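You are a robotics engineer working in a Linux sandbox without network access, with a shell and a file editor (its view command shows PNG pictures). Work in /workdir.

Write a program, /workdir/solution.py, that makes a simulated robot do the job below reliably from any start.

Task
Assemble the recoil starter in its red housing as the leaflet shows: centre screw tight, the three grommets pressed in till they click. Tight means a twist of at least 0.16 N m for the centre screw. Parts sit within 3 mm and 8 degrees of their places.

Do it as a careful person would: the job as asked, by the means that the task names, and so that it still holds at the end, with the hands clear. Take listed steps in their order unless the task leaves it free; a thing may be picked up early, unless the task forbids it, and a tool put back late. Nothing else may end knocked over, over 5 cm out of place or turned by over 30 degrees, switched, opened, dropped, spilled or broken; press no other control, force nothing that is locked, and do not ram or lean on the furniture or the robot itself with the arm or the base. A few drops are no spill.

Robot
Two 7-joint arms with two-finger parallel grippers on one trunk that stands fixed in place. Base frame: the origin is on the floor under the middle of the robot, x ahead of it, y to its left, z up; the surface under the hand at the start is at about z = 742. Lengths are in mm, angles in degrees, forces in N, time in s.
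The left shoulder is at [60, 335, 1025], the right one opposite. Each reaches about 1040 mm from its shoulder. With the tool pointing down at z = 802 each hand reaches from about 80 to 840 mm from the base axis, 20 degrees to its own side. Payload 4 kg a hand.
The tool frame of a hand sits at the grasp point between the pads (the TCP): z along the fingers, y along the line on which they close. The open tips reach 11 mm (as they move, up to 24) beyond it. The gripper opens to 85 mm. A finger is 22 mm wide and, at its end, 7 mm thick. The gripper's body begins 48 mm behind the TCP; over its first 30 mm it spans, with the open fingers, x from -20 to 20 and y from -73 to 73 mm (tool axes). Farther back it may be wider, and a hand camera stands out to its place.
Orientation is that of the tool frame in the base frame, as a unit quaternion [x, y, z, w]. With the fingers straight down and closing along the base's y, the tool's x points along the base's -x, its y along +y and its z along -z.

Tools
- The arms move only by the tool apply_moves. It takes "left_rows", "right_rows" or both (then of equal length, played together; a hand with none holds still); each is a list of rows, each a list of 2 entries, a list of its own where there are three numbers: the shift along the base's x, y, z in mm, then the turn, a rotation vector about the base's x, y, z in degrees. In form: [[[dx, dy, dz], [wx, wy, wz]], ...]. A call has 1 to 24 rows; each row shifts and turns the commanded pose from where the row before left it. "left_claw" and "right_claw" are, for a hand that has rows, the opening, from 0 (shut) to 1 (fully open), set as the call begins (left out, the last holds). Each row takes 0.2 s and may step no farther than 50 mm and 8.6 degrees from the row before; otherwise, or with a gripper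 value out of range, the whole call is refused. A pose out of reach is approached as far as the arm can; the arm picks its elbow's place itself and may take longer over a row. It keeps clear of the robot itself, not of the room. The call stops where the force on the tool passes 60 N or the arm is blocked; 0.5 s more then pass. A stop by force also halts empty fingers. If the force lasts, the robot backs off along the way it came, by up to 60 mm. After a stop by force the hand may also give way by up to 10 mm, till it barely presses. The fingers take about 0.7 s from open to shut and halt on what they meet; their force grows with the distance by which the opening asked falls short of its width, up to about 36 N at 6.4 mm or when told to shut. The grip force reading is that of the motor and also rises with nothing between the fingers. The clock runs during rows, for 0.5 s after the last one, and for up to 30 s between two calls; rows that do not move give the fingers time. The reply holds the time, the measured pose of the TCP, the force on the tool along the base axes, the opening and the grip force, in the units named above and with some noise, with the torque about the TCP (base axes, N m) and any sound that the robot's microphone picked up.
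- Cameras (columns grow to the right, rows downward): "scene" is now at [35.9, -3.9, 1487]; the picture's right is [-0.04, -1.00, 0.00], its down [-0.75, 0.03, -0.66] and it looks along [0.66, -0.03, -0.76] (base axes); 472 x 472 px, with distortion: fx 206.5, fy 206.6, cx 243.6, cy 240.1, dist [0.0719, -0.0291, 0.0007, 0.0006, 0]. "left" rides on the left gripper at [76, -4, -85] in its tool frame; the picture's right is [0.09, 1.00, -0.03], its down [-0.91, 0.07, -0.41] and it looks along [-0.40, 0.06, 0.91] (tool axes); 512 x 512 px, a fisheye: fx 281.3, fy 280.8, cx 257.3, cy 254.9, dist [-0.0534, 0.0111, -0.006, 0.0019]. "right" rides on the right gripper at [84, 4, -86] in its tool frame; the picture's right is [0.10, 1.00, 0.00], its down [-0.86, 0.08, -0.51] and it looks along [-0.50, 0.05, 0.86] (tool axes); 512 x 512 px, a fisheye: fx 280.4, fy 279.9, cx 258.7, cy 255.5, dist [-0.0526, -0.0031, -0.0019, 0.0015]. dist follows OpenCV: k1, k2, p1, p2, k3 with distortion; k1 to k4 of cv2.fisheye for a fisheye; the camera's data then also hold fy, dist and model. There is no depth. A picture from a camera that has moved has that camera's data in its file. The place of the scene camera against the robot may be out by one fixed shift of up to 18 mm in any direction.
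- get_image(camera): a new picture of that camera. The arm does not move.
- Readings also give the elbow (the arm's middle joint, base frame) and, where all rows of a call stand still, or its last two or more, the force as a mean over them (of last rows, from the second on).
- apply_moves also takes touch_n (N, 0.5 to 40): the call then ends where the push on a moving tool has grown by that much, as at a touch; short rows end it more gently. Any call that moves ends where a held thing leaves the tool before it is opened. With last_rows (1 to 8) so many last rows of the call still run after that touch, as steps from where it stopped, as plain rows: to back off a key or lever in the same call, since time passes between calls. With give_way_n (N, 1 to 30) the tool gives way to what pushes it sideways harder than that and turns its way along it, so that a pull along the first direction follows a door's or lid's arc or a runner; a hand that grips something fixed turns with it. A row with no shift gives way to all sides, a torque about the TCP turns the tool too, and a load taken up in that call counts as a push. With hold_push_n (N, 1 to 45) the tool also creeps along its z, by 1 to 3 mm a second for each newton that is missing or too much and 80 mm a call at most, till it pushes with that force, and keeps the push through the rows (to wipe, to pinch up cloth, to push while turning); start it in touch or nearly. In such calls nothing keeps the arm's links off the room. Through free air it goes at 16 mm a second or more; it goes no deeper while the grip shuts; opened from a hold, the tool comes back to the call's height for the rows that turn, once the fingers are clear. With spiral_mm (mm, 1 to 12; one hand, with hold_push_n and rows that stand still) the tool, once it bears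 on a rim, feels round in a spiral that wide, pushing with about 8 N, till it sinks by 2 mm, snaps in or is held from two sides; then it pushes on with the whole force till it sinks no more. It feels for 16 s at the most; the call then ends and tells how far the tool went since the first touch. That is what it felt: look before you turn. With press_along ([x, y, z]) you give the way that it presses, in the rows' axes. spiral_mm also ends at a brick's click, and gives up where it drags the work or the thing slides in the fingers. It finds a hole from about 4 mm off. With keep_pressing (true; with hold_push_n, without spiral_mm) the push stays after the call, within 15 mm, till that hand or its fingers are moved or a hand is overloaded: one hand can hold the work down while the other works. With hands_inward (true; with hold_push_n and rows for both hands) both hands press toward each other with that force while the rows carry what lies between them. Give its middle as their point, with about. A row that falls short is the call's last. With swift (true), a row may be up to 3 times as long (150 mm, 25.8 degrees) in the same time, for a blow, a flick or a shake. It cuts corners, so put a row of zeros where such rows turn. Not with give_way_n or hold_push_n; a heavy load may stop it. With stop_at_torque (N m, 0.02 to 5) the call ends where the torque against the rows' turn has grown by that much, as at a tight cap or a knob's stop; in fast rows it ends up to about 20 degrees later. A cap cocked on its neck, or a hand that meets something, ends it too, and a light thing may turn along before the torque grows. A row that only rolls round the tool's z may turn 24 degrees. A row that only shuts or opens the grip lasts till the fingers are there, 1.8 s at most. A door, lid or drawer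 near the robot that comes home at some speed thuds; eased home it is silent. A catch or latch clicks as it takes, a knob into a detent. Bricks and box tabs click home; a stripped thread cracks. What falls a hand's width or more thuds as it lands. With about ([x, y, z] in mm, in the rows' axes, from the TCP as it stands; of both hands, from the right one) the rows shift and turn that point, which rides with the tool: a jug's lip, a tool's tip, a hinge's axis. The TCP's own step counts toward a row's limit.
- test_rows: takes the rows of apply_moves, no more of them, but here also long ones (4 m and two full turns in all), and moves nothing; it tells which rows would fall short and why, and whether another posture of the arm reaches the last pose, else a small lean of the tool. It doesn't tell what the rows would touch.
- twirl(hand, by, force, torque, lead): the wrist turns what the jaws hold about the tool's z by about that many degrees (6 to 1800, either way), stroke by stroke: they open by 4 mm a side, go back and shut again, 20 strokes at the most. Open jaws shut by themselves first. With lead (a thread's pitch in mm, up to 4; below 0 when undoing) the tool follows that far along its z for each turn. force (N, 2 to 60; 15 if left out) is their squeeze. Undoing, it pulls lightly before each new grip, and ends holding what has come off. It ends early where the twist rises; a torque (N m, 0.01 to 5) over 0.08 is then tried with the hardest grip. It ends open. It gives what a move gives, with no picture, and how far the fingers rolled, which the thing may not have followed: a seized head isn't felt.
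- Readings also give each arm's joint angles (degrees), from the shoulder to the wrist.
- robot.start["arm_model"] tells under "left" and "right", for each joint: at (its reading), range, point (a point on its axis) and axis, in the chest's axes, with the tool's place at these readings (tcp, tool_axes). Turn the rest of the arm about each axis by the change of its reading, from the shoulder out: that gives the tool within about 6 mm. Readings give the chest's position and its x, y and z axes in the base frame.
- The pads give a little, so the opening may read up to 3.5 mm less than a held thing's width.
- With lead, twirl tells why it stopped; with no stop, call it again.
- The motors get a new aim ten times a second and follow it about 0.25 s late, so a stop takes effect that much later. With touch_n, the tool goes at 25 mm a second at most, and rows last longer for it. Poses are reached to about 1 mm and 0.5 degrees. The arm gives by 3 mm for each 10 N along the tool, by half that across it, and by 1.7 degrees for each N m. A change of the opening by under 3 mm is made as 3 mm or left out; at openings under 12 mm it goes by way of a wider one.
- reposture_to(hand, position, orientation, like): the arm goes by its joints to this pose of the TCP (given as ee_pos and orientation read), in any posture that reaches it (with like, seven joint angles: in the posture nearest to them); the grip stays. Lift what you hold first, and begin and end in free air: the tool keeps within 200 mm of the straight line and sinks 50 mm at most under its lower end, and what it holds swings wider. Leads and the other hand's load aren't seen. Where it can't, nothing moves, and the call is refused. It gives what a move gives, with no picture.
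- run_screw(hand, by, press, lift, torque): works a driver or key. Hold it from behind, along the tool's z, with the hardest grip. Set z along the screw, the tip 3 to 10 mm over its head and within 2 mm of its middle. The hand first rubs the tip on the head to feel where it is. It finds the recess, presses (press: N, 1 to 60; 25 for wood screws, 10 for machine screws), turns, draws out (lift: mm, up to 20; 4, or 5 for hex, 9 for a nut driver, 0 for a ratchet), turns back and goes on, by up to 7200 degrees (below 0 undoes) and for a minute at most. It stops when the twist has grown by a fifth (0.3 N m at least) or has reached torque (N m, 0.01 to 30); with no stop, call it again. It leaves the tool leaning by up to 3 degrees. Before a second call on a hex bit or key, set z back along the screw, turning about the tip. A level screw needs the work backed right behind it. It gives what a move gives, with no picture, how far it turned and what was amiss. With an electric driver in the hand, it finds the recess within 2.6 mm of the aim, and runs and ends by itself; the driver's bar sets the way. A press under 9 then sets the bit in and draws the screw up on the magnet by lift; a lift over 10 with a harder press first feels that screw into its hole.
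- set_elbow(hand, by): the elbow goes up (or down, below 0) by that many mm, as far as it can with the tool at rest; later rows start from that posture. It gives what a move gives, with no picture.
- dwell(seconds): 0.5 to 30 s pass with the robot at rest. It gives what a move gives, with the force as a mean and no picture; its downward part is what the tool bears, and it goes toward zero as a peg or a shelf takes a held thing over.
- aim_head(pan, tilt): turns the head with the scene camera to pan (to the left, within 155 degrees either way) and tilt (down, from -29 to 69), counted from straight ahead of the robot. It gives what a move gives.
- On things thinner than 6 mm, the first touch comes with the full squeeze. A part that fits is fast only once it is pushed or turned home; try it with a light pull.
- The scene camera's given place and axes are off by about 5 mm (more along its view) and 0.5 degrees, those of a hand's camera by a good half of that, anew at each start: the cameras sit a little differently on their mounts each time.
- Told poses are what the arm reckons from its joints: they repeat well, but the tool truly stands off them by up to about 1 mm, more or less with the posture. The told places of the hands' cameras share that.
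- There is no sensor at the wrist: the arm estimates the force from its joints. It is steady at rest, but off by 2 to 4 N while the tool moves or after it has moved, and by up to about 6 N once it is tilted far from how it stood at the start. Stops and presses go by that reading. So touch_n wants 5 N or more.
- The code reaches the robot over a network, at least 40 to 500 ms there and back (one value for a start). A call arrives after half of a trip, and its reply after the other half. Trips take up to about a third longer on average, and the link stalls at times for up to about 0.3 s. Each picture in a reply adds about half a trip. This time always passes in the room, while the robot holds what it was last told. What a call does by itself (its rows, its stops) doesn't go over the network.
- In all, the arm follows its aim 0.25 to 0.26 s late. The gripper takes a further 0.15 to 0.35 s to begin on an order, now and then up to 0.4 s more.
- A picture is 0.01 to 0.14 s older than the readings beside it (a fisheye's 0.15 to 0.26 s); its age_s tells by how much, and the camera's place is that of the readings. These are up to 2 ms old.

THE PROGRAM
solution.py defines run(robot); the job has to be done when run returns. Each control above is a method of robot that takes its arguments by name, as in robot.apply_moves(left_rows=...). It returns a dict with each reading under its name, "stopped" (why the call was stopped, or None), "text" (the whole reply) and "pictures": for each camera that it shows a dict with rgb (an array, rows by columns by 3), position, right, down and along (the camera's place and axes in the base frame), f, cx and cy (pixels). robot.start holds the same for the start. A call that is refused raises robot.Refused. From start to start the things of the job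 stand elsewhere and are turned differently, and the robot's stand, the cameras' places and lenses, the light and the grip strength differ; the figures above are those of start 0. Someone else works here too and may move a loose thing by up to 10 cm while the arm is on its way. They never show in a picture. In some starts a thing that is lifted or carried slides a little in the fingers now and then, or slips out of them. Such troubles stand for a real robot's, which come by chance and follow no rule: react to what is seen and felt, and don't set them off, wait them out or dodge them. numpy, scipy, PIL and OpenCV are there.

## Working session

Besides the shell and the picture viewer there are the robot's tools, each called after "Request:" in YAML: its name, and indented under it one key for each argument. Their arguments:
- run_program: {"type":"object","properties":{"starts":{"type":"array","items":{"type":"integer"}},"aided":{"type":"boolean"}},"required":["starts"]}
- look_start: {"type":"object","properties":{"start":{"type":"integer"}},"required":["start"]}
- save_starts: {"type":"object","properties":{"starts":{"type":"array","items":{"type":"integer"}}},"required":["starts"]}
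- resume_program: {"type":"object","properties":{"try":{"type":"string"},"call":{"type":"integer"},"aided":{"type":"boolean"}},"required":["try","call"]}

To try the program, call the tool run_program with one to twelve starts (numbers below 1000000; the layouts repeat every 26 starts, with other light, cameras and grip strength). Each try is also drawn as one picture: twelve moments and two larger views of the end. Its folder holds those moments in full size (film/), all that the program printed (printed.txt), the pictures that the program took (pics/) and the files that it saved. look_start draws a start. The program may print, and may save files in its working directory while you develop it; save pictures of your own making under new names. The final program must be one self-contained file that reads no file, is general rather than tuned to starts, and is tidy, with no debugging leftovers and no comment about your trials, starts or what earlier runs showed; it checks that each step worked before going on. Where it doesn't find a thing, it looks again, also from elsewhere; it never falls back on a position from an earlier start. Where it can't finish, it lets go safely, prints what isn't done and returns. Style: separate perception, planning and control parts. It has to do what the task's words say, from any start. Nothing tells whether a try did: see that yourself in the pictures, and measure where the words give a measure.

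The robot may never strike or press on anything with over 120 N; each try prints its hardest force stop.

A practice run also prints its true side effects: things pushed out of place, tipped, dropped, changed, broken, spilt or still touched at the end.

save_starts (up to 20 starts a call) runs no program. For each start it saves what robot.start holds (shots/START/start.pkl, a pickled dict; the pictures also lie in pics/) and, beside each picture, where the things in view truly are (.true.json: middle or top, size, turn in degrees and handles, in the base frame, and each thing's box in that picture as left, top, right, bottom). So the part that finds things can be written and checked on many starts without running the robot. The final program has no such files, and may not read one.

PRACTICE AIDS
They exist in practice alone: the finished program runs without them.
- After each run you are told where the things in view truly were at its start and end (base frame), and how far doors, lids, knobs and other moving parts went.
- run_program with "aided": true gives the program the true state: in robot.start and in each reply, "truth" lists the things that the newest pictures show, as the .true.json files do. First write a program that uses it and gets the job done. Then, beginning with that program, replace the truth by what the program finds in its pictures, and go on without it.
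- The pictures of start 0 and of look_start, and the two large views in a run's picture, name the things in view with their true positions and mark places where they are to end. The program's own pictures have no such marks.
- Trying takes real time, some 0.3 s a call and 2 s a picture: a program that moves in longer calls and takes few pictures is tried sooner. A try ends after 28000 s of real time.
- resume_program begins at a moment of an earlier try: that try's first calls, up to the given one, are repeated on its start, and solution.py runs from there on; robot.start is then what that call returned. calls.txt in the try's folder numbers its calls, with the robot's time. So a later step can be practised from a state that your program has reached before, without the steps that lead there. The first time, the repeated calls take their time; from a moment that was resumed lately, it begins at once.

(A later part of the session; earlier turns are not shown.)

Request:
run_program:
  starts: [5,6,34,35,36,37]
  aided: true

```text
start 5: the program ran to its end; ended at 1588 s after 861 calls; force stops 0; side effects: none; picture: runs/036_start5/film.png
truly, at the start (base frame, mm): red starter housing middle [581.0, 69.0, 766.0], turned -119.0 degrees; spring cassette middle [497.0, 217.0, 748.0], turned -33.0 degrees; starter shim middle [600.0, -54.0, 758.0], turned -81.0 degrees; white rope pulley middle [624.0, 287.0, 756.0], turned -90.0 degrees; black pawl middle [681.0, -24.0, 756.0], turned 0.0 degrees; black pawl middle [647.0, -56.0, 756.0], turned 8.0 degrees; friction spring middle [585.0, -104.0, 756.0], turned -93.0 degrees; gold friction plate middle [463.0, 332.0, 747.0], turned -86.0 degrees; centre screw middle [687.0, -71.0, 761.0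], turned -76.0 degrees; rubber grommet middle [509.0, -35.0, 761.0], turned -92.0 degrees; rubber grommet middle [527.0, -71.0, 762.0], turned -86.0 degrees; rubber grommet middle [517.0, -126.0, 761.0], turned -67.0 degrees; orange ring nut middle [582.0, -284.0, 753.0], turned -60.0 degrees; red neck ring middle [594.0, -397.0, 745.0]; grey hose tail middle [663.0, -383.0, 765.0], turned -36.0 degrees; iron impeller middle [509.0, -424.0, 756.0], turned -87.0 degrees
truly, at the end (base frame, mm): red starter housing middle [588.0, 79.0, 766.0], turned -138.0 degrees; white rope pulley middle [583.0, 84.0, 772.0], turned -136.0 degrees; black pawl middle [573.0, 65.0, 782.0], turned -141.0 degrees; black pawl middle [593.0, 102.0, 782.0], turned 44.0 degrees; gold friction plate middle [583.0, 84.0, 791.0], turned -84.0 degrees; centre screw middle [582.0, 84.0, 784.0], turned 139.0 degrees; rubber grommet middle [508.0, -35.0, 761.0], turned -92.0 degrees; rubber grommet middle [527.0, -71.0, 762.0], turned -86.0 degrees; rubber grommet middle [517.0, -126.0, 761.0], turned -67.0 degrees; iron impeller middle [509.0, -424.0, 756.0], turned -87.0 degrees; cream diffuser middle [520.0, -542.0, 768.0], turned -45.0 degrees; red neck ring middle [594.0, -397.0, 745.0]; orange ring nut middle [582.0, -284.0, 753.0], turned -60.0 degrees; new filter middle [483.0, 588.0, 768.0], turned -136.0 degrees; scrap tray middle [617.0, 479.0, 758.0], turned -52.0 degrees; grey hose tail middle [663.0, -383.0, 765.0], turned -36.0 degrees
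Trying to fit the rope pulley: the rope pulley slipped out of the fingers.
Trying to tighten the screw: the screwdriver slipped out of the fingers.
Trying to tighten the screw: the screwdriver is out of reach.
Trying to tighten the screw: the screwdriver is out of reach.
Trying to tighten the screw: the screwdriver is out of reach.
Trying to tighten the screw: the screwdriver is out of reach.
Trying to tighten the screw: the screwdriver is out of reach.
Trying to tighten the screw: the screwdriver is out of reach.
Trying to tighten the screw: the left arm does not get to its place.
Trying to tighten the screw: the fingers missed the screwdriver.
Trying to tighten the screw: the left arm does not get to its place.
Not done: tighten the screw, put the screwdriver back, fit grommet 1, press grommet 1 in, fit grommet 2, press

start 6: the program ran to its end; ended at 1492 s after 830 calls; force stops 0; side effects: none; picture: runs/036_start6/film.png
truly, at the start (base frame, mm): red starter housing middle [601.0, 63.0, 756.0], turned -76.0 degrees; spring cassette middle [470.0, 108.0, 739.0], turned -90.0 degrees; starter shim middle [583.0, -92.0, 749.0], turned -78.0 degrees; white rope pulley middle [607.0, 255.0, 746.0], turned -100.0 degrees; black pawl middle [628.0, -112.0, 747.0], turned -1.0 degrees; black pawl middle [624.0, -64.0, 747.0], turned 15.0 degrees; friction spring middle [589.0, -131.0, 747.0], turned -106.0 degrees; gold friction plate middle [482.0, 262.0, 738.0], turned -112.0 degrees; centre screw middle [667.0, -143.0, 755.0], turned -90.0 degrees; rubber grommet middle [507.0, -62.0, 751.0], turned -103.0 degrees; rubber grommet middle [524.0, -109.0, 752.0], turned -90.0 degrees; rubber grommet middle [499.0, -143.0, 751.0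], turned -89.0 degrees; orange ring nut middle [594.0, -363.0, 745.0], turned -46.0 degrees; cross screwdriver middle [692.0, 106.0, 749.0], turned -62.0 degrees
truly, at the end (base frame, mm): red starter housing middle [601.0, 70.0, 756.0], turned -116.0 degrees; white rope pulley middle [595.0, 73.0, 762.0], turned -109.0 degrees; black pawl middle [589.0, 96.0, 772.0], turned 55.0 degrees; black pawl middle [594.0, 53.0, 771.0], turned -109.0 degrees; gold friction plate middle [595.0, 73.0, 780.0], turned -178.0 degrees; centre screw middle [595.0, 73.0, 774.0], turned 130.0 degrees; rubber grommet middle [591.0, 132.0, 761.0], turned -137.0 degrees; rubber grommet middle [546.0, 40.0, 761.0], turned -85.0 degrees; rubber grommet middle [648.0, 47.0, 761.0], turned -96.0 degrees; iron impeller middle [488.0, -472.0, 747.0], turned -39.0 degrees; new filter middle [488.0, 529.0, 758.0], turned -90.0 degrees; red neck ring middle [563.0, -439.0, 737.0]; orange ring nut middle [594.0, -363.0, 745.0], turned -46.0 degrees; cream diffuser middle [483.0, -572.0, 759.0], turned -49.0 degrees; scrap tray middle [710.0, 428.0, 749.0], turned -116.0 degrees; blue pump casing middle [681.0, -566.0, 768.0], turned -91.0 degrees
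Trying to fit the spring cassette: the fingers missed the spring cassette.
The starter is assembled.

start 34: the program ran to its end; ended at 1506 s after 818 calls; force stops 0; side effects: none; picture: runs/036_start34/film.png
truly, at the start (base frame, mm): red starter housing middle [562.0, 25.0, 753.0], turned -91.0 degrees; spring cassette middle [480.0, 181.0, 736.0], turned -66.0 degrees; starter shim middle [580.0, -123.0, 745.0], turned -87.0 degrees; white rope pulley middle [641.0, 181.0, 743.0], turned -92.0 degrees; black pawl middle [685.0, -107.0, 744.0], turned -2.0 degrees; black pawl middle [629.0, -127.0, 744.0], turned 9.0 degrees; friction spring middle [612.0, -187.0, 744.0], turned -91.0 degrees; gold friction plate middle [488.0, 260.0, 735.0], turned -100.0 degrees; centre screw middle [646.0, -179.0, 748.0], turned -91.0 degrees; rubber grommet middle [524.0, -106.0, 749.0], turned -91.0 degrees; rubber grommet middle [504.0, -135.0, 748.0], turned -103.0 degrees; rubber grommet middle [501.0, -182.0, 748.0], turned -97.0 degrees; orange ring nut middle [551.0, -355.0, 742.0], turned -84.0 degrees; new filter middle [499.0, 514.0, 755.0], turned -124.0 degrees; red neck ring middle [611.0, -445.0, 734.0]; iron impeller middle [463.0, -471.0, 744.0], turned -39.0 degrees
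truly, at the end (base frame, mm): red starter housing middle [563.0, 28.0, 753.0], turned -115.0 degrees; white rope pulley middle [556.0, 31.0, 759.0], turned -114.0 degrees; black pawl middle [553.0, 12.0, 769.0], turned -114.0 degrees; gold friction plate middle [556.0, 31.0, 778.0], turned 176.0 degrees; centre screw middle [556.0, 31.0, 771.0], turned -29.0 degrees; rubber grommet middle [507.0, -3.0, 758.0], turned -83.0 degrees; rubber grommet middle [550.0, 91.0, 758.0], turned -108.0 degrees; rubber grommet middle [610.0, 6.0, 758.0], turned -106.0 degrees; iron impeller middle [463.0, -471.0, 744.0], turned -39.0 degrees; new filter middle [499.0, 514.0, 755.0], turned -124.0 degrees; orange ring nut middle [551.0, -355.0, 742.0], turned -84.0 degrees; red neck ring middle [611.0, -445.0, 734.0]; cream diffuser middle [486.0, -626.0, 756.0], turned -117.0 degrees; scrap tray middle [697.0, 428.0, 745.0], turned -111.0 degrees; grey hose tail middle [730.0, -451.0, 753.0], turned -41.0 degrees; blue pump casing middle [654.0, -622.0, 765.0], turned -65.0 degrees
The starter is assembled.

start 35: the program ran to its end; ended at 1558 s after 816 calls; force stops 0; side effects: none; picture: runs/036_start35/film.png
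truly, at the start (base frame, mm): red starter housing middle [613.0, 41.0, 770.0], turned -89.0 degrees; spring cassette middle [493.0, 175.0, 753.0], turned -37.0 degrees; starter shim middle [624.0, -88.0, 763.0], turned -81.0 degrees; white rope pulley middle [665.0, 212.0, 760.0], turned -116.0 degrees; black pawl middle [696.0, -63.0, 761.0], turned 3.0 degrees; black pawl middle [636.0, -123.0, 761.0], turned 142.0 degrees; friction spring middle [652.0, -53.0, 761.0], turned -96.0 degrees; gold friction plate middle [569.0, 344.0, 752.0], turned -75.0 degrees; centre screw middle [700.0, -129.0, 769.0], turned -88.0 degrees; rubber grommet middle [535.0, -56.0, 765.0], turned -75.0 degrees; rubber grommet middle [538.0, -87.0, 765.0], turned -94.0 degrees; rubber grommet middle [544.0, -146.0, 766.0], turned -89.0 degrees; orange ring nut middle [625.0, -309.0, 759.0], turned -68.0 degrees; iron impeller middle [514.0, -416.0, 761.0], turned -119.0 degrees; red neck ring middle [629.0, -386.0, 751.0]; cross screwdriver middle [768.0, 162.0, 762.0], turned -88.0 degrees
truly, at the end (base frame, mm): red starter housing middle [637.0, 49.0, 770.0], turned -129.0 degrees; white rope pulley middle [632.0, 53.0, 776.0], turned -128.0 degrees; black pawl middle [639.0, 71.0, 785.0], turned 54.0 degrees; black pawl middle [625.0, 35.0, 785.0], turned -132.0 degrees; gold friction plate middle [632.0, 53.0, 794.0], turned 172.0 degrees; centre screw middle [632.0, 53.0, 787.0], turned -100.0 degrees; rubber grommet middle [677.0, 17.0, 774.0], turned -85.0 degrees; rubber grommet middle [641.0, 111.0, 774.0], turned -94.0 degrees; rubber grommet middle [577.0, 32.0, 774.0], turned -96.0 degrees; iron impeller middle [514.0, -416.0, 761.0], turned -119.0 degrees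; orange ring nut middle [625.0, -309.0, 759.0], turned -68.0 degrees; red neck ring middle [629.0, -386.0, 751.0]; new filter middle [539.0, 600.0, 776.0], turned -83.0 degrees; cream diffuser middle [522.0, -605.0, 773.0], turned -72.0 degrees; scrap tray middle [693.0, 441.0, 762.0], turned -110.0 degrees; blue pump casing middle [717.0, -555.0, 782.0], turned -129.0 degrees
Trying to fit the rope pulley: the fingers missed the rope pulley.
The starter is assembled.

start 36: the program ran to its end; ended at 5231 s after 2076 calls; force stops 0; side effects: none; picture: runs/036_start36/film.png
truly, at the start (base frame, mm): red starter housing middle [590.0, 68.0, 759.0], turned -99.0 degrees; spring cassette middle [515.0, 190.0, 742.0], turned -51.0 degrees; starter shim middle [589.0, -69.0, 751.0], turned -93.0 degrees; white rope pulley middle [655.0, 229.0, 749.0], turned -95.0 degrees; black pawl middle [661.0, -66.0, 750.0], turned -8.0 degrees; black pawl middle [627.0, -59.0, 750.0], turned -8.0 degrees; friction spring middle [593.0, -116.0, 750.0], turned -89.0 degrees; gold friction plate middle [590.0, 342.0, 741.0], turned -81.0 degrees; centre screw middle [673.0, -114.0, 754.0], turned -81.0 degrees; rubber grommet middle [549.0, -52.0, 754.0], turned -90.0 degrees; rubber grommet middle [515.0, -106.0, 754.0], turned -85.0 degrees; rubber grommet middle [536.0, -141.0, 755.0], turned -88.0 degrees; orange ring nut middle [577.0, -298.0, 747.0], turned -33.0 degrees; new filter middle [455.0, 500.0, 763.0], turned -111.0 degrees; cross screwdriver middle [730.0, 78.0, 751.0], turned -89.0 degrees; scrap tray middle [711.0, 477.0, 752.0], turned -103.0 degrees
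truly, at the end (base frame, mm): red starter housing middle [596.0, 68.0, 758.0], turned -130.0 degrees; white rope pulley middle [590.0, 73.0, 765.0], turned -130.0 degrees; black pawl middle [598.0, 91.0, 774.0], turned 53.0 degrees; black pawl middle [583.0, 55.0, 774.0], turned -130.0 degrees; gold friction plate middle [590.0, 73.0, 783.0], turned -74.0 degrees; centre screw middle [590.0, 73.0, 777.0], turned 0.0 degrees; rubber grommet middle [534.0, 53.0, 763.0], turned -121.0 degrees; rubber grommet middle [601.0, 131.0, 763.0], turned -83.0 degrees; rubber grommet middle [636.0, 35.0, 763.0], turned -109.0 degrees; new filter middle [455.0, 500.0, 763.0], turned -111.0 degrees; iron impeller middle [500.0, -472.0, 750.0], turned -59.0 degrees; orange ring nut middle [577.0, -298.0, 747.0], turned -33.0 degrees; cream diffuser middle [527.0, -573.0, 762.0], turned -81.0 degrees; red neck ring middle [671.0, -409.0, 739.0]; blue pump casing middle [679.0, -531.0, 771.0], turned -68.0 degrees; scrap tray middle [711.0, 477.0, 752.0], turned -103.0 degrees
Trying to fit the friction plate: the friction plate slipped out of the fingers.
Trying to fit the centre screw: the centre screw is no longer where it was.
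Trying to fit the centre screw: the centre screw cannot be gripped as it lies.
Trying to fit the centre screw: the centre screw cannot be gripped as it lies.
Trying to fit the centre screw: the centre screw cannot be gripped as it lies.
Trying to fit the centre screw: the centre screw slipped out of the fingers.
Trying to fit the centre screw: the centre screw slipped out of the fingers.
Trying to tighten the screw: the screwdriver slipped out of the fingers.
Trying to tighten the screw: the screw does not come tight.
The starter is assembled.

start 37: the program ran to its end; ended at 3204 s after 1040 calls; force stops 0; side effects: none; picture: runs/036_start37/film.png
truly, at the start (base frame, mm): red starter housing middle [607.0, 2.0, 766.0], turned -87.0 degrees; spring cassette middle [539.0, 158.0, 748.0], turned -65.0 degrees; starter shim middle [619.0, -122.0, 760.0], turned -88.0 degrees; white rope pulley middle [709.0, 184.0, 756.0], turned -126.0 degrees; black pawl middle [674.0, -90.0, 757.0], turned 16.0 degrees; black pawl middle [649.0, -94.0, 757.0], turned -3.0 degrees; friction spring middle [668.0, -151.0, 757.0], turned -104.0 degrees; gold friction plate middle [582.0, 299.0, 747.0], turned -75.0 degrees; centre screw middle [683.0, -157.0, 761.0], turned -92.0 degrees; rubber grommet middle [526.0, -103.0, 761.0], turned -87.0 degrees; rubber grommet middle [565.0, -132.0, 762.0], turned -74.0 degrees; rubber grommet middle [534.0, -189.0, 762.0], turned -93.0 degrees; orange ring nut middle [579.0, -362.0, 753.0], turned -48.0 degrees; iron impeller middle [487.0, -464.0, 756.0], turned -39.0 degrees; new filter middle [551.0, 433.0, 768.0], turned -89.0 degrees; red neck ring middle [624.0, -477.0, 746.0]
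truly, at the end (base frame, mm): red starter housing middle [607.0, 2.0, 766.0], turned -88.0 degrees; white rope pulley middle [600.0, 1.0, 773.0], turned -87.0 degrees; black pawl middle [592.0, 20.0, 783.0], turned 96.0 degrees; black pawl middle [607.0, -18.0, 783.0], turned -83.0 degrees; gold friction plate middle [600.0, 1.0, 792.0], turned -143.0 degrees; centre screw middle [500.0, 149.0, 751.0], turned 80.0 degrees; rubber grommet middle [526.0, -103.0, 761.0], turned -87.0 degrees; rubber grommet middle [565.0, -132.0, 762.0], turned -74.0 degrees; rubber grommet middle [534.0, -189.0, 762.0], turned -93.0 degrees; new filter middle [551.0, 433.0, 768.0], turned -89.0 degrees; iron impeller middle [487.0, -464.0, 756.0], turned -39.0 degrees; orange ring nut middle [579.0, -362.0, 753.0], turned -48.0 degrees; cream diffuser middle [502.0, -589.0, 767.0], turned -69.0 degrees; red neck ring middle [624.0, -477.0, 746.0]; scrap tray middle [729.0, 430.0, 758.0], turned -103.0 degrees; blue pump casing middle [700.0, -572.0, 776.0], turned -91.0 degrees
Trying to fit the centre screw: the centre screw is no longer where it was.
Trying to fit the centre screw: the centre screw is no longer where it was.
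Trying to fit the centre screw: the centre screw cannot be gripped as it lies.
Trying to fit the centre screw: the centre screw is no longer where it was.
Trying to fit the centre screw: the centre screw is no longer where it was.
Trying to fit the centre screw: the centre screw is no longer where it was.
Trying to fit the centre screw: the centre screw is no longer where it was.
Trying to fit the centre screw: the centre screw is no longer where it was.
Trying to fit the centre screw: the centre screw is no longer where it was.
Trying to fit the centre screw: the centre screw is no longer where it was.
Not done: fit the centre screw, run the screw down, tighten the screw, put the screwdriver back, fit grommet 1
```

```bash
cd /workdir && ls && ls runs | tail -12 && wc -l src/* && cat runs/036_start37/printed.txt | head -40 && wc runs/036_start37/dbg.txt
```

```text
__pycache__
dev
final.sh
mk.sh
pics
py
runs
shots
solution.py
src
start0
034_start38
034_start55
034_start7
035_start38
035_start55
035_start7
036_start34
036_start35
036_start36
036_start37
036_start5
036_start6
   376 src/10_geometry.py
   310 src/20_vision.py
   401 src/25_scene.py
   457 src/30_planning.py
   200 src/40_control.py
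   511 src/50_task.py
  2255 total
Trying to fit the centre screw: the centre screw is no longer where it was.
Trying to fit the centre screw: the centre screw is no longer where it was.
Trying to fit the centre screw: the centre screw cannot be gripped as it lies.
Trying to fit the centre screw: the centre screw is no longer where it was.
Trying to fit the centre screw: the centre screw is no longer where it was.
Trying to fit the centre screw: the centre screw is no longer where it was.
Trying to fit the centre screw: the centre screw is no longer where it was.
Trying to fit the centre screw: the centre screw is no longer where it was.
Trying to fit the centre screw: the centre screw is no longer where it was.
Trying to fit the centre screw: the centre screw is no longer where it was.
Not done: fit the centre screw, run the screw down, tighten the screw, put the screwdriver back, fit grommet 1
  339  4024 21063 runs/036_start37/dbg.txt
```

```bash
cd /workdir && cat src/50_task.py
```

```text
# =============================================================================
# Control: the job
# =============================================================================

ATTEMPTS = 10
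PARKED_JOINTS = (-40, 16, -42, 103, 12, 67, 158)
SURVEY = (((550, 300), (650, 200), (570, 80)), ((570, 0), (670, -100), (570, -180)))
PECKS = ((0, 0), (0, 0), (1.1, 0), (-1.1, 0), (0, 0.9), (0, -0.9), (2.1, 0), (-2.1, 0))
SURVEY_SHIFTS = ((0, 0), (-60, -40), (40, 50))


class Job:
    def __init__(self, robot):
        self.arms = [Arm(robot, "left"), Arm(robot, "right")]
        self.arm = None
        self.scene = Scene()
        self.last_seen = None
        self.grasp = None
        self.driver_home = None
        self.failures = 0

    # ---- Looking ----

    @property
    def clear_height(self):
        return self.scene.floor + (240 if self.arm and self.arm.load and self.arm.load.shape is DRIVER else 82)

    def park(self, arm):
        sense = arm.reach.sense
        arm.travel(pose((420, 380 * sense, 1000), attitude(15 * sense)), self.clear_height + 40, FULL_OPENING)
        arm.take_posture(PARKED_JOINTS)

    def use(self, arm):
        if arm is not self.arm:
            self.park(next(other for other in self.arms if other is not arm))
            self.arm = arm
        return arm

    def use_nearest(self, point):
        if self.arm is None or not self.arm.load and point[1] * self.arm.reach.sense < -90:
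            self.use(self.arms[int(point[1] < 0)])
        return self.arm

    def look_down(self, point, height, opening=FULL_OPENING):
        """A view with the camera about over the point and the hand this high above the bench."""
        arm = self.arm
        target = pose((min(point[0] + 50, 730), point[1], self.scene.floor + height), attitude(0))
        arm.travel(raised(target, self.clear_height), self.clear_height + 20, None if arm.load else opening)
        return arm.look()

    def look_round(self, point, height, count=2, width=1.0):
        """Views of the point from its left, its right and its front."""
        self.use_nearest(point)
        offsets = width * height * np.array([(0.1, 0.36, 0), (0.1, -0.36, 0), (-0.43, 0, 0)])
        return [self.look_down(point + offset, height) for offset in offsets[:count]]

    def study(self, near, opening=None):
        """Two close views of the spot under a pose, ending at that pose."""
        arm, high = self.arm, raised(near, self.clear_height)
        arm.travel(second_viewpoint(arm.reach, high), self.clear_height, opening)
        first = arm.look()
        arm.travel(near, self.clear_height)
        return [first, arm.look()]

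    def survey(self):
        """Finds the housing, the tray and the things that lie as they were laid out."""
        scene, views, shift = self.scene, [], SURVEY_SHIFTS[self.failures % len(SURVEY_SHIFTS)]
        for arm, spots in zip(self.arms, SURVEY):
            self.park(self.use(arm))
            views += [self.look_down(np.add(spot, shift), 173, opening) for spot, opening in zip(spots, (55, 70, 85))]
            arm.calibrate(views[-3:])
        if not (scene.find_housing(views) and scene.find_tray(views[3:])):
            scene.housing = None
            raise Trouble("the housing and the tray were not found")
        for shape in (PULLEY, CASSETTE, PLATE):
            scene.find_laid_out(views[:3], shape, scene.housing.position + 180 * Y, 330)
        close = [self.look_down(scene.tray.point(along * Y), 115) for along in (-60, 0, 60)]
        for shape in (*[GROMMET] * 3, PAWL, PAWL, SHIM, SPRING, SCREW):
            scene.find_laid_out(close, shape, scene.tray.position, 130)
        scene.find_driver(views[1:5], scene.housing.position, 280)
        scene.record, scene.surveyed = views + close, list(scene.loose)

    def search(self, shape, spot, pitch):
        """Looks for a thing round one spot.  Tells whether it is there."""
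        scene = self.scene
        views = self.look_round(spot + 12 * self.failures * bearing(110 * self.failures), 0.77 * pitch, 3)
        if shape is DRIVER:
            return scene.find_driver(views, spot, 280)
        return any(scene.confirm(self.look_round(stray.middle, 0.65 * pitch, 3, 2), stray)
                   for stray in scene.strays(views, shape, spot, 0.85 * pitch))

    def find(self, shape):
        """The loose things of this shape.  If one is missing, looks for it, outward from where it was last seen."""
        scene, large = self.scene, shape in (DRIVER, PULLEY, CASSETTE, PLATE)
        home, pitch = (scene.housing.position + 150 * Y, 210) if large else (scene.tray.position, 150)
        needed = max(1, [step.shape for step in (STACK + MOUNTS)[len(scene.seated):]].count(shape))
        if len(scene.parts(shape)) < needed:
            start = home if self.last_seen is None else self.last_seen
            spots = [start + pitch * np.array([x, y, 0]) for x, y in product((0, -0.8, 0.8), (0, -1, 1, 2))]
            spots = sorted((spot for spot in spots if scene.covers(spot, 15)), key=lambda spot: norm(spot - start))
            for spot in spots[:1] if scene.parts(shape) else spots:
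                if self.search(shape, spot, pitch):
                    break
        if not scene.parts(shape) and shape is not DRIVER:
            scene.find_laid_out(self.look_round(home, 0.8 * pitch, 3), shape, home, 330 if large else 130)
        if not scene.parts(shape):
            scene.doubted.clear()
            raise Lost(f"the {shape.name} was not found")
        return scene.parts(shape)

    def follow_part(self, views, part):
        self.last_seen = part.middle
        seen = self.scene.follow_part(views, part)
        if seen is None:
            self.scene.doubted.append(part)
            raise Trouble(f"the {part.shape.name} is no longer where it was")
        return seen

    def follow_housing(self, views):
        """Tells whether the views show the housing about where it was.  If not, finds it anew."""
        scene = self.scene
        if scene.follow_housing(views):
            return True
        for shift in (0 * X, -80 * X, 90 * Y, -90 * Y):
            if scene.find_housing(self.look_round(scene.housing.position + shift, 190)):
                return False
        raise Trouble("the housing was not found")

    # ---- Fitting the parts ----

    def approach(self, step, detour_cost):
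        """Chooses a part and an arm, goes over the part, and plans the grasp by a close look."""
        def plan(arm, part):
            return plan_fitting(arm.reach, self.scene, part, step, detour_cost)

        options = [(arm, part, plan(arm, part)) for part in self.find(step.shape) for arm in self.arms]
        arm, part, grasp = min(options, key=lambda o: o[2].cost - o[0].reach.sense * o[1].position[1] / 100)
        self.last_seen = part.middle
        if grasp.pick is not None:
            self.use(arm)
            part = self.follow_part(self.study(shifted(grasp.pick, 25 * Z), grasp.opening + 25), part)
            grasp = plan(arm, part)
        if grasp.pick is None:
            self.scene.loose.remove(part)
            self.scene.doubted.append(part)
            raise Trouble(f"the {step.shape.name} cannot be gripped as it lies")
        print('  grasp', arm.side, round(grasp.cost, 1), *[np.round(np.hstack(arm.reach.split(t))[[0, 1, 3]]) for t in (grasp.pick, grasp.place)], part.local(transform(grasp.pick, Z * tip_reach(grasp.width))), round(grasp.opening - grasp.width), grasp.detour)  #D
        return part, grasp

    def drag(self, part, grasp):
        """From just over the part: slides it along with shut fingertips on its top."""
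        arm = self.arm
        self.scene.loose.remove(part)
        arm.travel(shifted(grasp.pick, 15 * Z), self.scene.floor + 45, 0)
        arm.settle(shifted(grasp.pick, 6 * Z), 0.6)
        if arm.lower(grasp.pick[2, 3] - 9):
            arm.press(8)
            arm.move(arm.reach.leaned(shifted(arm.aim, grasp.shove)), step=3, rest=1)
            self.last_seen = part.middle + grasp.shove
        arm.lift_off(20)

    def grip(self, part, grasp):
        """From just over the part: shuts the fingers on it and lifts it."""
        arm, self.grasp = self.arm, grasp
        pick, hover = arm.reach.leaned(grasp.pick), 24 if part.shape is DRIVER else 14
        self.scene.loose.remove(part)
        self.scene.doubted.append(part)
        self.scene.failed_picks.append(grasp.pick)
        arm.travel(shifted(pick, (hover + 7) * Z), self.scene.floor + 45, grasp.opening)
        arm.settle(shifted(pick, hover * Z), 0.5)
        touched = arm.lower(pick[2, 3] - (5 if grasp.push else 0))
        print('  down', touched, tips(arm.tool) - tips(pick))  #D
        if touched and arm.tool[2, 3] > pick[2, 3] + 2.5:
            raise Trouble(f"the fingers met something over the {part.shape.name}")
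        if grasp.push:
            arm.press(grasp.push)
        arm.wait(6, 0)
        view = arm.look()
        print('  width', round(arm.width - grasp.width, 1))  #D
        if not -3.5 < arm.width - grasp.width < 2.5:
            raise Trouble(f"the fingers missed the {part.shape.name}")
        self.scene.doubted, self.scene.failed_picks = [], []
        arm.load = part.carried(inv(view.tool)).moved(-Y * transform(inv(view.tool), tips(pick))[1])
        self.check_load([view])
        arm.lift_off(20)

    def check_load(self, views):
        """Updates the held thing's pose in the fingers by the last of the views."""
        arm, view = self.arm, views[-1]
        if arm.width < max(self.grasp.width - 6, 2):
            raise Dropped(f"the {arm.load.shape.name} slipped out of the fingers")
        view.held = []
        load = in_fingers(view, arm.load.carried(view.tool)).carried(inv(view.tool))
        print('  load', load.position - arm.load.position, turn_vector(load.frame @ inv(arm.load.frame)), round(load.support, 2), arm.width)  #D
        arm.load = load
        for view in views:
            view.held = [load.carried(view.tool)]

    def insert(self, step):
        arm, scene, lead = self.arm, self.scene, step.lead * self.scene.housing.scale

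        def placing():
            return placing_pose(arm.reach, arm.load, scene.seat(step), self.grasp.place, lead)

        for count, peck in enumerate(PECKS):
            views = self.study(shifted(placing(), (lead + 10) * Z))
            self.check_load(views)
            if not self.follow_housing(views):
                continue
            if step.base is PULLEY:
                scene.follow_pulley(views)
            place = placing()
            aside = turn(Z * arm.reach.split(place)[1]) @ (*peck, 0)
            miss = arm.settle(shifted(place, aside + (lead + 3) * Z), 0.3)
            touched = arm.lower(place[2, 3] - 1.5, step=1.5)
            print('  insert', miss, touched, tips(arm.tool) - tips(place), round(arm.push), 'call', len(arm.robot.log) - 1)  #D
            if arm.tool[2, 3] - place[2, 3] < self.grasp.slack + 1.2 + 0.25 * count:
                return
            arm.lift_off(10)
        raise Trouble(f"the {step.shape.name} does not go in")

    def straighten_pulley(self):
        """Turns the pulley back by the held pawl, if fitting the pawl has turned it."""
        arm, scene = self.arm, self.scene
        arm.lift_off(0.8)
        for _ in range(2):
            yaw = scene.follow_pulley([arm.look()])
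            if abs(yaw) < 2.5:
                break
            arm.move(turned(arm.aim, -yaw * Z, scene.housing.position), step=1, rest=2)

    def in_place(self, step):
        """Tells whether views from above show the part of this step in its seat."""
        views = self.look_round(self.scene.seat(step).position, 110)
        return self.follow_housing(views) and self.scene.sits(views, step)

    def inspect(self, step):
        """Backs away from the part of this step, and tells whether it is seen in its seat."""
        arm = self.arm
        arm.rise(30, rest=2)
        views = [arm.look()]
        arm.travel(second_viewpoint(arm.reach, raised(arm.aim, self.clear_height)), self.clear_height, FULL_OPENING)
        views.append(arm.look())
        return self.follow_housing(views) and self.scene.sits(views, step) or self.in_place(step)

    def fit_part(self, step):
        seat = self.scene.seat(step).position
        if self.last_seen is None or norm((self.last_seen - seat)[:2]) > 15 or not self.in_place(step):
            self.bring(step)
        self.scene.enter(step)

    def bring(self, step):
        for detour_cost in (35, 40, 45, 50, 55, 60, 70, 100, np.inf):
            part, grasp = self.approach(step, detour_cost)
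            if not grasp.width:
                self.drag(part, grasp)
                continue
            self.grip(part, grasp)
            if not grasp.detour:
                break
            self.put_down(grasp.place, self.clear_height, grasp.shove)
        for arm in self.arms:
            arm.sounds.clear()
        self.insert(step)
        if step.base is PULLEY:
            self.straighten_pulley()
        self.arm.release(self.grasp.opening)
        self.last_seen = self.scene.seat(step).position
        if not self.inspect(step):
            raise Trouble(f"the {step.shape.name} does not sit in its place")

    # ---- The screw ----

    def housing_turn(self):
        """How far the housing has turned clockwise since it was last seen."""
        before = self.scene.housing.yaw
        if not self.scene.follow_housing([self.arm.look()]):
            raise Trouble("the housing has moved")
        return wrap(before - self.scene.housing.yaw, 120)

    def run_down(self):
        """Runs the screw down with the fingers, stroke by stroke, till it takes the housing along."""
        scene = self.scene

        def on_flange(arm, height):
            point = scene.housing.point(FLANGE_HOME * Z) + height * Z
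            yaw = azimuth(point - arm.reach.shoulder) + (195 if arm.side == "left" else 5)
            return arm.reach.leaned(pose(point + 24 * Z, attitude(yaw)))

        arm = self.use(min(self.arms, key=lambda arm: (round(angle_between(-Z, on_flange(arm, 7)[:3, 2])), arm is not self.arm)))
        heights, opening = [8.0], 10 * scene.housing.scale + HEAD_PLAY
        for _ in range(22):
            arm.travel(on_flange(arm, heights[-1] + 12), 0 if len(heights) > 1 else self.clear_height, opening)
            if not self.follow_housing([arm.look()]):
                raise Trouble("the housing has moved")
            arm.settle(on_flange(arm, heights[-1] + 6), 0.8)
            home = on_flange(arm, 0)[2, 3]
            if not arm.lower(home - 4, step=1.5):
                raise Trouble("the fingers do not meet the screw")
            heights.append(arm.tool[2, 3] - home)
            spot = arm.press(9)
            arm.wait(5, 0)
            print('  stroke', round(heights[-1], 1), arm.width, round(arm.push))  #D
            seated = len(heights) > 6 and max(heights[-5:]) < 1.5 and heights[-5] - heights[-1] < 0.6
            for angle in () if arm.width < 7 else [100] * 2 if heights[-1] > 1.8 else [33] * 6:
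                arm.bear(9, spot, angle)
                if angle < 60 and self.housing_turn() > 4:
                    seated = True
                    break
            arm.release(opening)
            arm.lift_off(10)
            if seated:
                return
        raise Trouble("the screw does not run down")

    def take_driver(self, driver, slant, most_roll):
        arm = self.use(self.arms[0])
        pick = driver_grip(arm.reach, driver, slant, most_roll)
        if pick is not None:
            above = shifted(pick, 45 * Z)
            arm.travel(shifted(above, (-80, 0, 40)), self.clear_height + 20, DRIVER_OPENING)
            views = [arm.look()]
            arm.travel(above, self.clear_height)
            driver = self.follow_part([*views, arm.look()], driver)
            pick = driver_grip(arm.reach, driver, slant, most_roll + 4)
        if pick is None:
            raise Trouble("the screwdriver is out of reach")
        print('  driver grip', *arm.reach.split(pick), round(arm.reach.spare(pick)), round(driver.scale, 3))  #D
        self.grip(driver, Grasp(0, pick, pick, 32.5 * driver.scale, DRIVER_OPENING))
        self.driver_home = self.driver_home or driver

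    def shift_driver(self, driver, target):
        """Takes the screwdriver from above, where the arm reaches farthest, and lays it at the target."""
        self.take_driver(driver, 82, 28)
        spin = wrap(azimuth(target.axis) - azimuth(driver.axis))
        self.put_down(shifted(turned(self.grasp.pick, spin * Z, driver.middle), target.middle - driver.middle),
                      0 if driver.apart(target) < 45 and abs(spin) < 30 else self.scene.floor + 90)

    def find_driver(self):
        """Looks for the screwdriver afresh, beginning where it was last seen."""
        for driver in self.scene.parts(DRIVER):
            self.scene.loose.remove(driver)
            self.last_seen = driver.middle
        return self.find(DRIVER)[0]

    def fetch_driver(self):
        driver = self.find_driver()
        handy = handy_place(self.arms[0].reach, driver, self.scene.bodies(driver))
        if handy is None:
            raise Trouble("there is no room to take up the screwdriver")
        if handy.apart(driver) > 0.1:
            print('  shift driver', handy.middle - driver.middle, round(angle_between(handy.axis, driver.axis)))  #D
            self.shift_driver(driver, handy)
            driver = self.find_driver()
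        self.take_driver(driver, DRIVER_SLANT, 16)

    def set_tip(self, peck):
        """Stands the screwdriver in the screw's recess, at the beginning of a stroke.  Gives the stroke's length."""
        arm, scene, views = self.arm, self.scene, []
        head = scene.housing.point((FLANGE_HOME + 4) * Z)
        first, last = driving_sweep(arm.reach, arm.load, head)
        for yaw in (first - 70, first):
            arm.travel(driving_pose(arm.load, head + 25 * Z, yaw), 0 if views or arm.held.tilt < 15 else self.clear_height)
            views.append(arm.look())
        self.check_load(views)
        if not self.follow_housing(views):
            return 0
        head = scene.housing.point((FLANGE_HOME + 4) * Z)
        arm.settle(driving_pose(arm.load, head + turn(Z * first) @ (*peck, 4), first), 0.4)
        touched = arm.lower(arm.tool[2, 3] - 14, step=1.5)
        print('  tip', touched, arm.point - head, round(first), round(last), 'call', len(arm.robot.log) - 1)  #D
        return first - last if touched else 0

    def tighten(self):
        """Turns the screw with the screwdriver till the housing, pressed on the bench, turns along."""
        self.fetch_driver()
        arm = self.arm
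        for peck in PECKS[:6]:
            sweep = self.set_tip(np.multiply(peck, 2))
            if not sweep:
                continue
            spot, following = arm.press(20), 0
            for _ in range(int(sweep / 8)):
                if arm.wrist_play < 10 or following == 2:
                    break
                arm.bear(20, spot, 8)
                following = following + 1 if self.housing_turn() > 4 else 0
                print('  drive', arm.point - spot, arm.force.round())  #D
            arm.lift_off(25)
            if following == 2:
                return
        raise Trouble("the screw does not come tight")

    def return_driver(self):
        """Lays the screwdriver down, and sees to it that it lies about as it did at first."""
        if self.arm.load:
            self.put_down(self.grasp.pick, self.clear_height)
        for _ in range(3):
            driver, home = self.find_driver(), self.driver_home
            print('  driver off', driver.middle - home.middle, angle_between(driver.axis, home.axis))  #D
            if norm(driver.middle - home.middle) < 32 and angle_between(driver.axis, home.axis) < 22:
                return
            self.shift_driver(driver, home)
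        raise Trouble("the screwdriver does not stay in its place")

    # ---- The grommets ----

    def press_grommet(self, step):
        """Presses a grommet home with shut fingers, while the other hand keeps the housing from tipping."""
        scene = self.scene
        presser, holder = self.arms[::1 if scene.seat(step).position[1] > scene.housing.position[1] else -1]

        def poses():
            return pressing_poses(presser.reach, holder.reach, scene.housing, scene.seat(step))

        def clicked():
            return any(arm.heard("snap", "click") for arm in self.arms)

        if clicked():
            return
        self.use(presser)
        if not self.follow_housing([self.look_down(scene.housing.position + side * Y, 120) for side in (40, -40)]):
            raise Trouble("the housing has moved")
        try:
            for arm, tool in zip((presser, holder), poses()):
                arm.travel(shifted(tool, 14 * Z), self.clear_height, 0)
                arm.settle(shifted(tool, 7 * Z), 1.0)
                print('  over', arm.side, np.round(np.hstack(arm.reach.split(tool))), arm.point - tips(tool))  #D
            for arm, push in ((holder, 16), (presser, 10)):
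                if not arm.lower(arm.tool[2, 3] - 12):
                    raise Trouble("the housing has moved")
                spot = arm.press(push)
            for _ in range(14):
                print('  press', presser.point - tips(poses()[0]), presser.force.round(), presser.reply[holder.side + '_contact_force'], extra(presser.reply))  #D
                if clicked() or presser.push > 48:
                    break
                presser.bear(52, spot)
        finally:
            for arm in (presser, holder):
                arm.lift_off(25)
            self.park(holder)
        if not clicked():
            raise Trouble("the grommet has not clicked")

    # ---- Putting it together ----

    def put_down(self, tool, height, shove=None):
        """Lays the held thing down with the tool at this pose.  A shove then pushes it on with one finger."""
        arm = self.arm
        arm.travel(shifted(tool, 12 * Z), height)
        if shove is not None:
            arm.settle(arm.reach.leaned(shifted(tool, 5 * Z)), 0.8)
        arm.lower(tool[2, 3] - (1 if shove is None else 0))
        self.last_seen = arm.held.middle
        if shove is None:
            arm.release(self.grasp.opening)
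        else:
            arm.release(arm.width + 14)
            arm.move(shifted(arm.aim, shove), step=2, rest=2)
        arm.rise(45)

    def recover(self):
        """Empties the hand safely and lifts it clear."""
        arm = self.arm
        try:
            if arm.load and arm.width > 3:
                arm.wait()
                if arm.width > 3:
                    self.put_down(self.grasp.pick, self.clear_height)
        except Trouble as trouble:
            print(f"While putting down: {trouble}.")
        if arm.load:
            self.last_seen = arm.held.middle
        arm.release(arm.width + 7)
        arm.lift_off(30)
        if self.failures > 1:
            self.park(arm)

    def attempt(self, name, action, *arguments):
        """Tries an action till it works.  Tells whether it did."""
        self.last_seen, self.failures = None, 0
        while self.failures < ATTEMPTS:
            print('==', name, len(self.arms[0].robot.log) - 1)  #D
            try:
                action(*arguments)
                return True
            except Trouble as trouble:
                print(f"Trying to {name}: {trouble}.")
                self.failures += 4 if isinstance(trouble, Lost) else 1
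                self.recover()
        return False

    def run(self):
        tasks = [("find the parts", self.survey),
                 *((f"fit the {step.shape.name}", self.fit_part, step) for step in STACK),
                 ("run the screw down", self.run_down),
                 ("tighten the screw", self.tighten),
                 ("put the screwdriver back", self.return_driver)]
        for number, step in enumerate(MOUNTS, 1):
            tasks += [(f"fit grommet {number}", self.fit_part, step), (f"press grommet {number} in", self.press_grommet, step)]
        while tasks and self.attempt(*tasks[0]):
            tasks.pop(0)
        final_views(self)  #D
        for arm in self.arms:
            self.park(arm)
        print("Not done: " + ", ".join(task[0] for task in tasks) + "." if tasks else "The starter is assembled.")


def run(robot):
    Job(robot).run()
```

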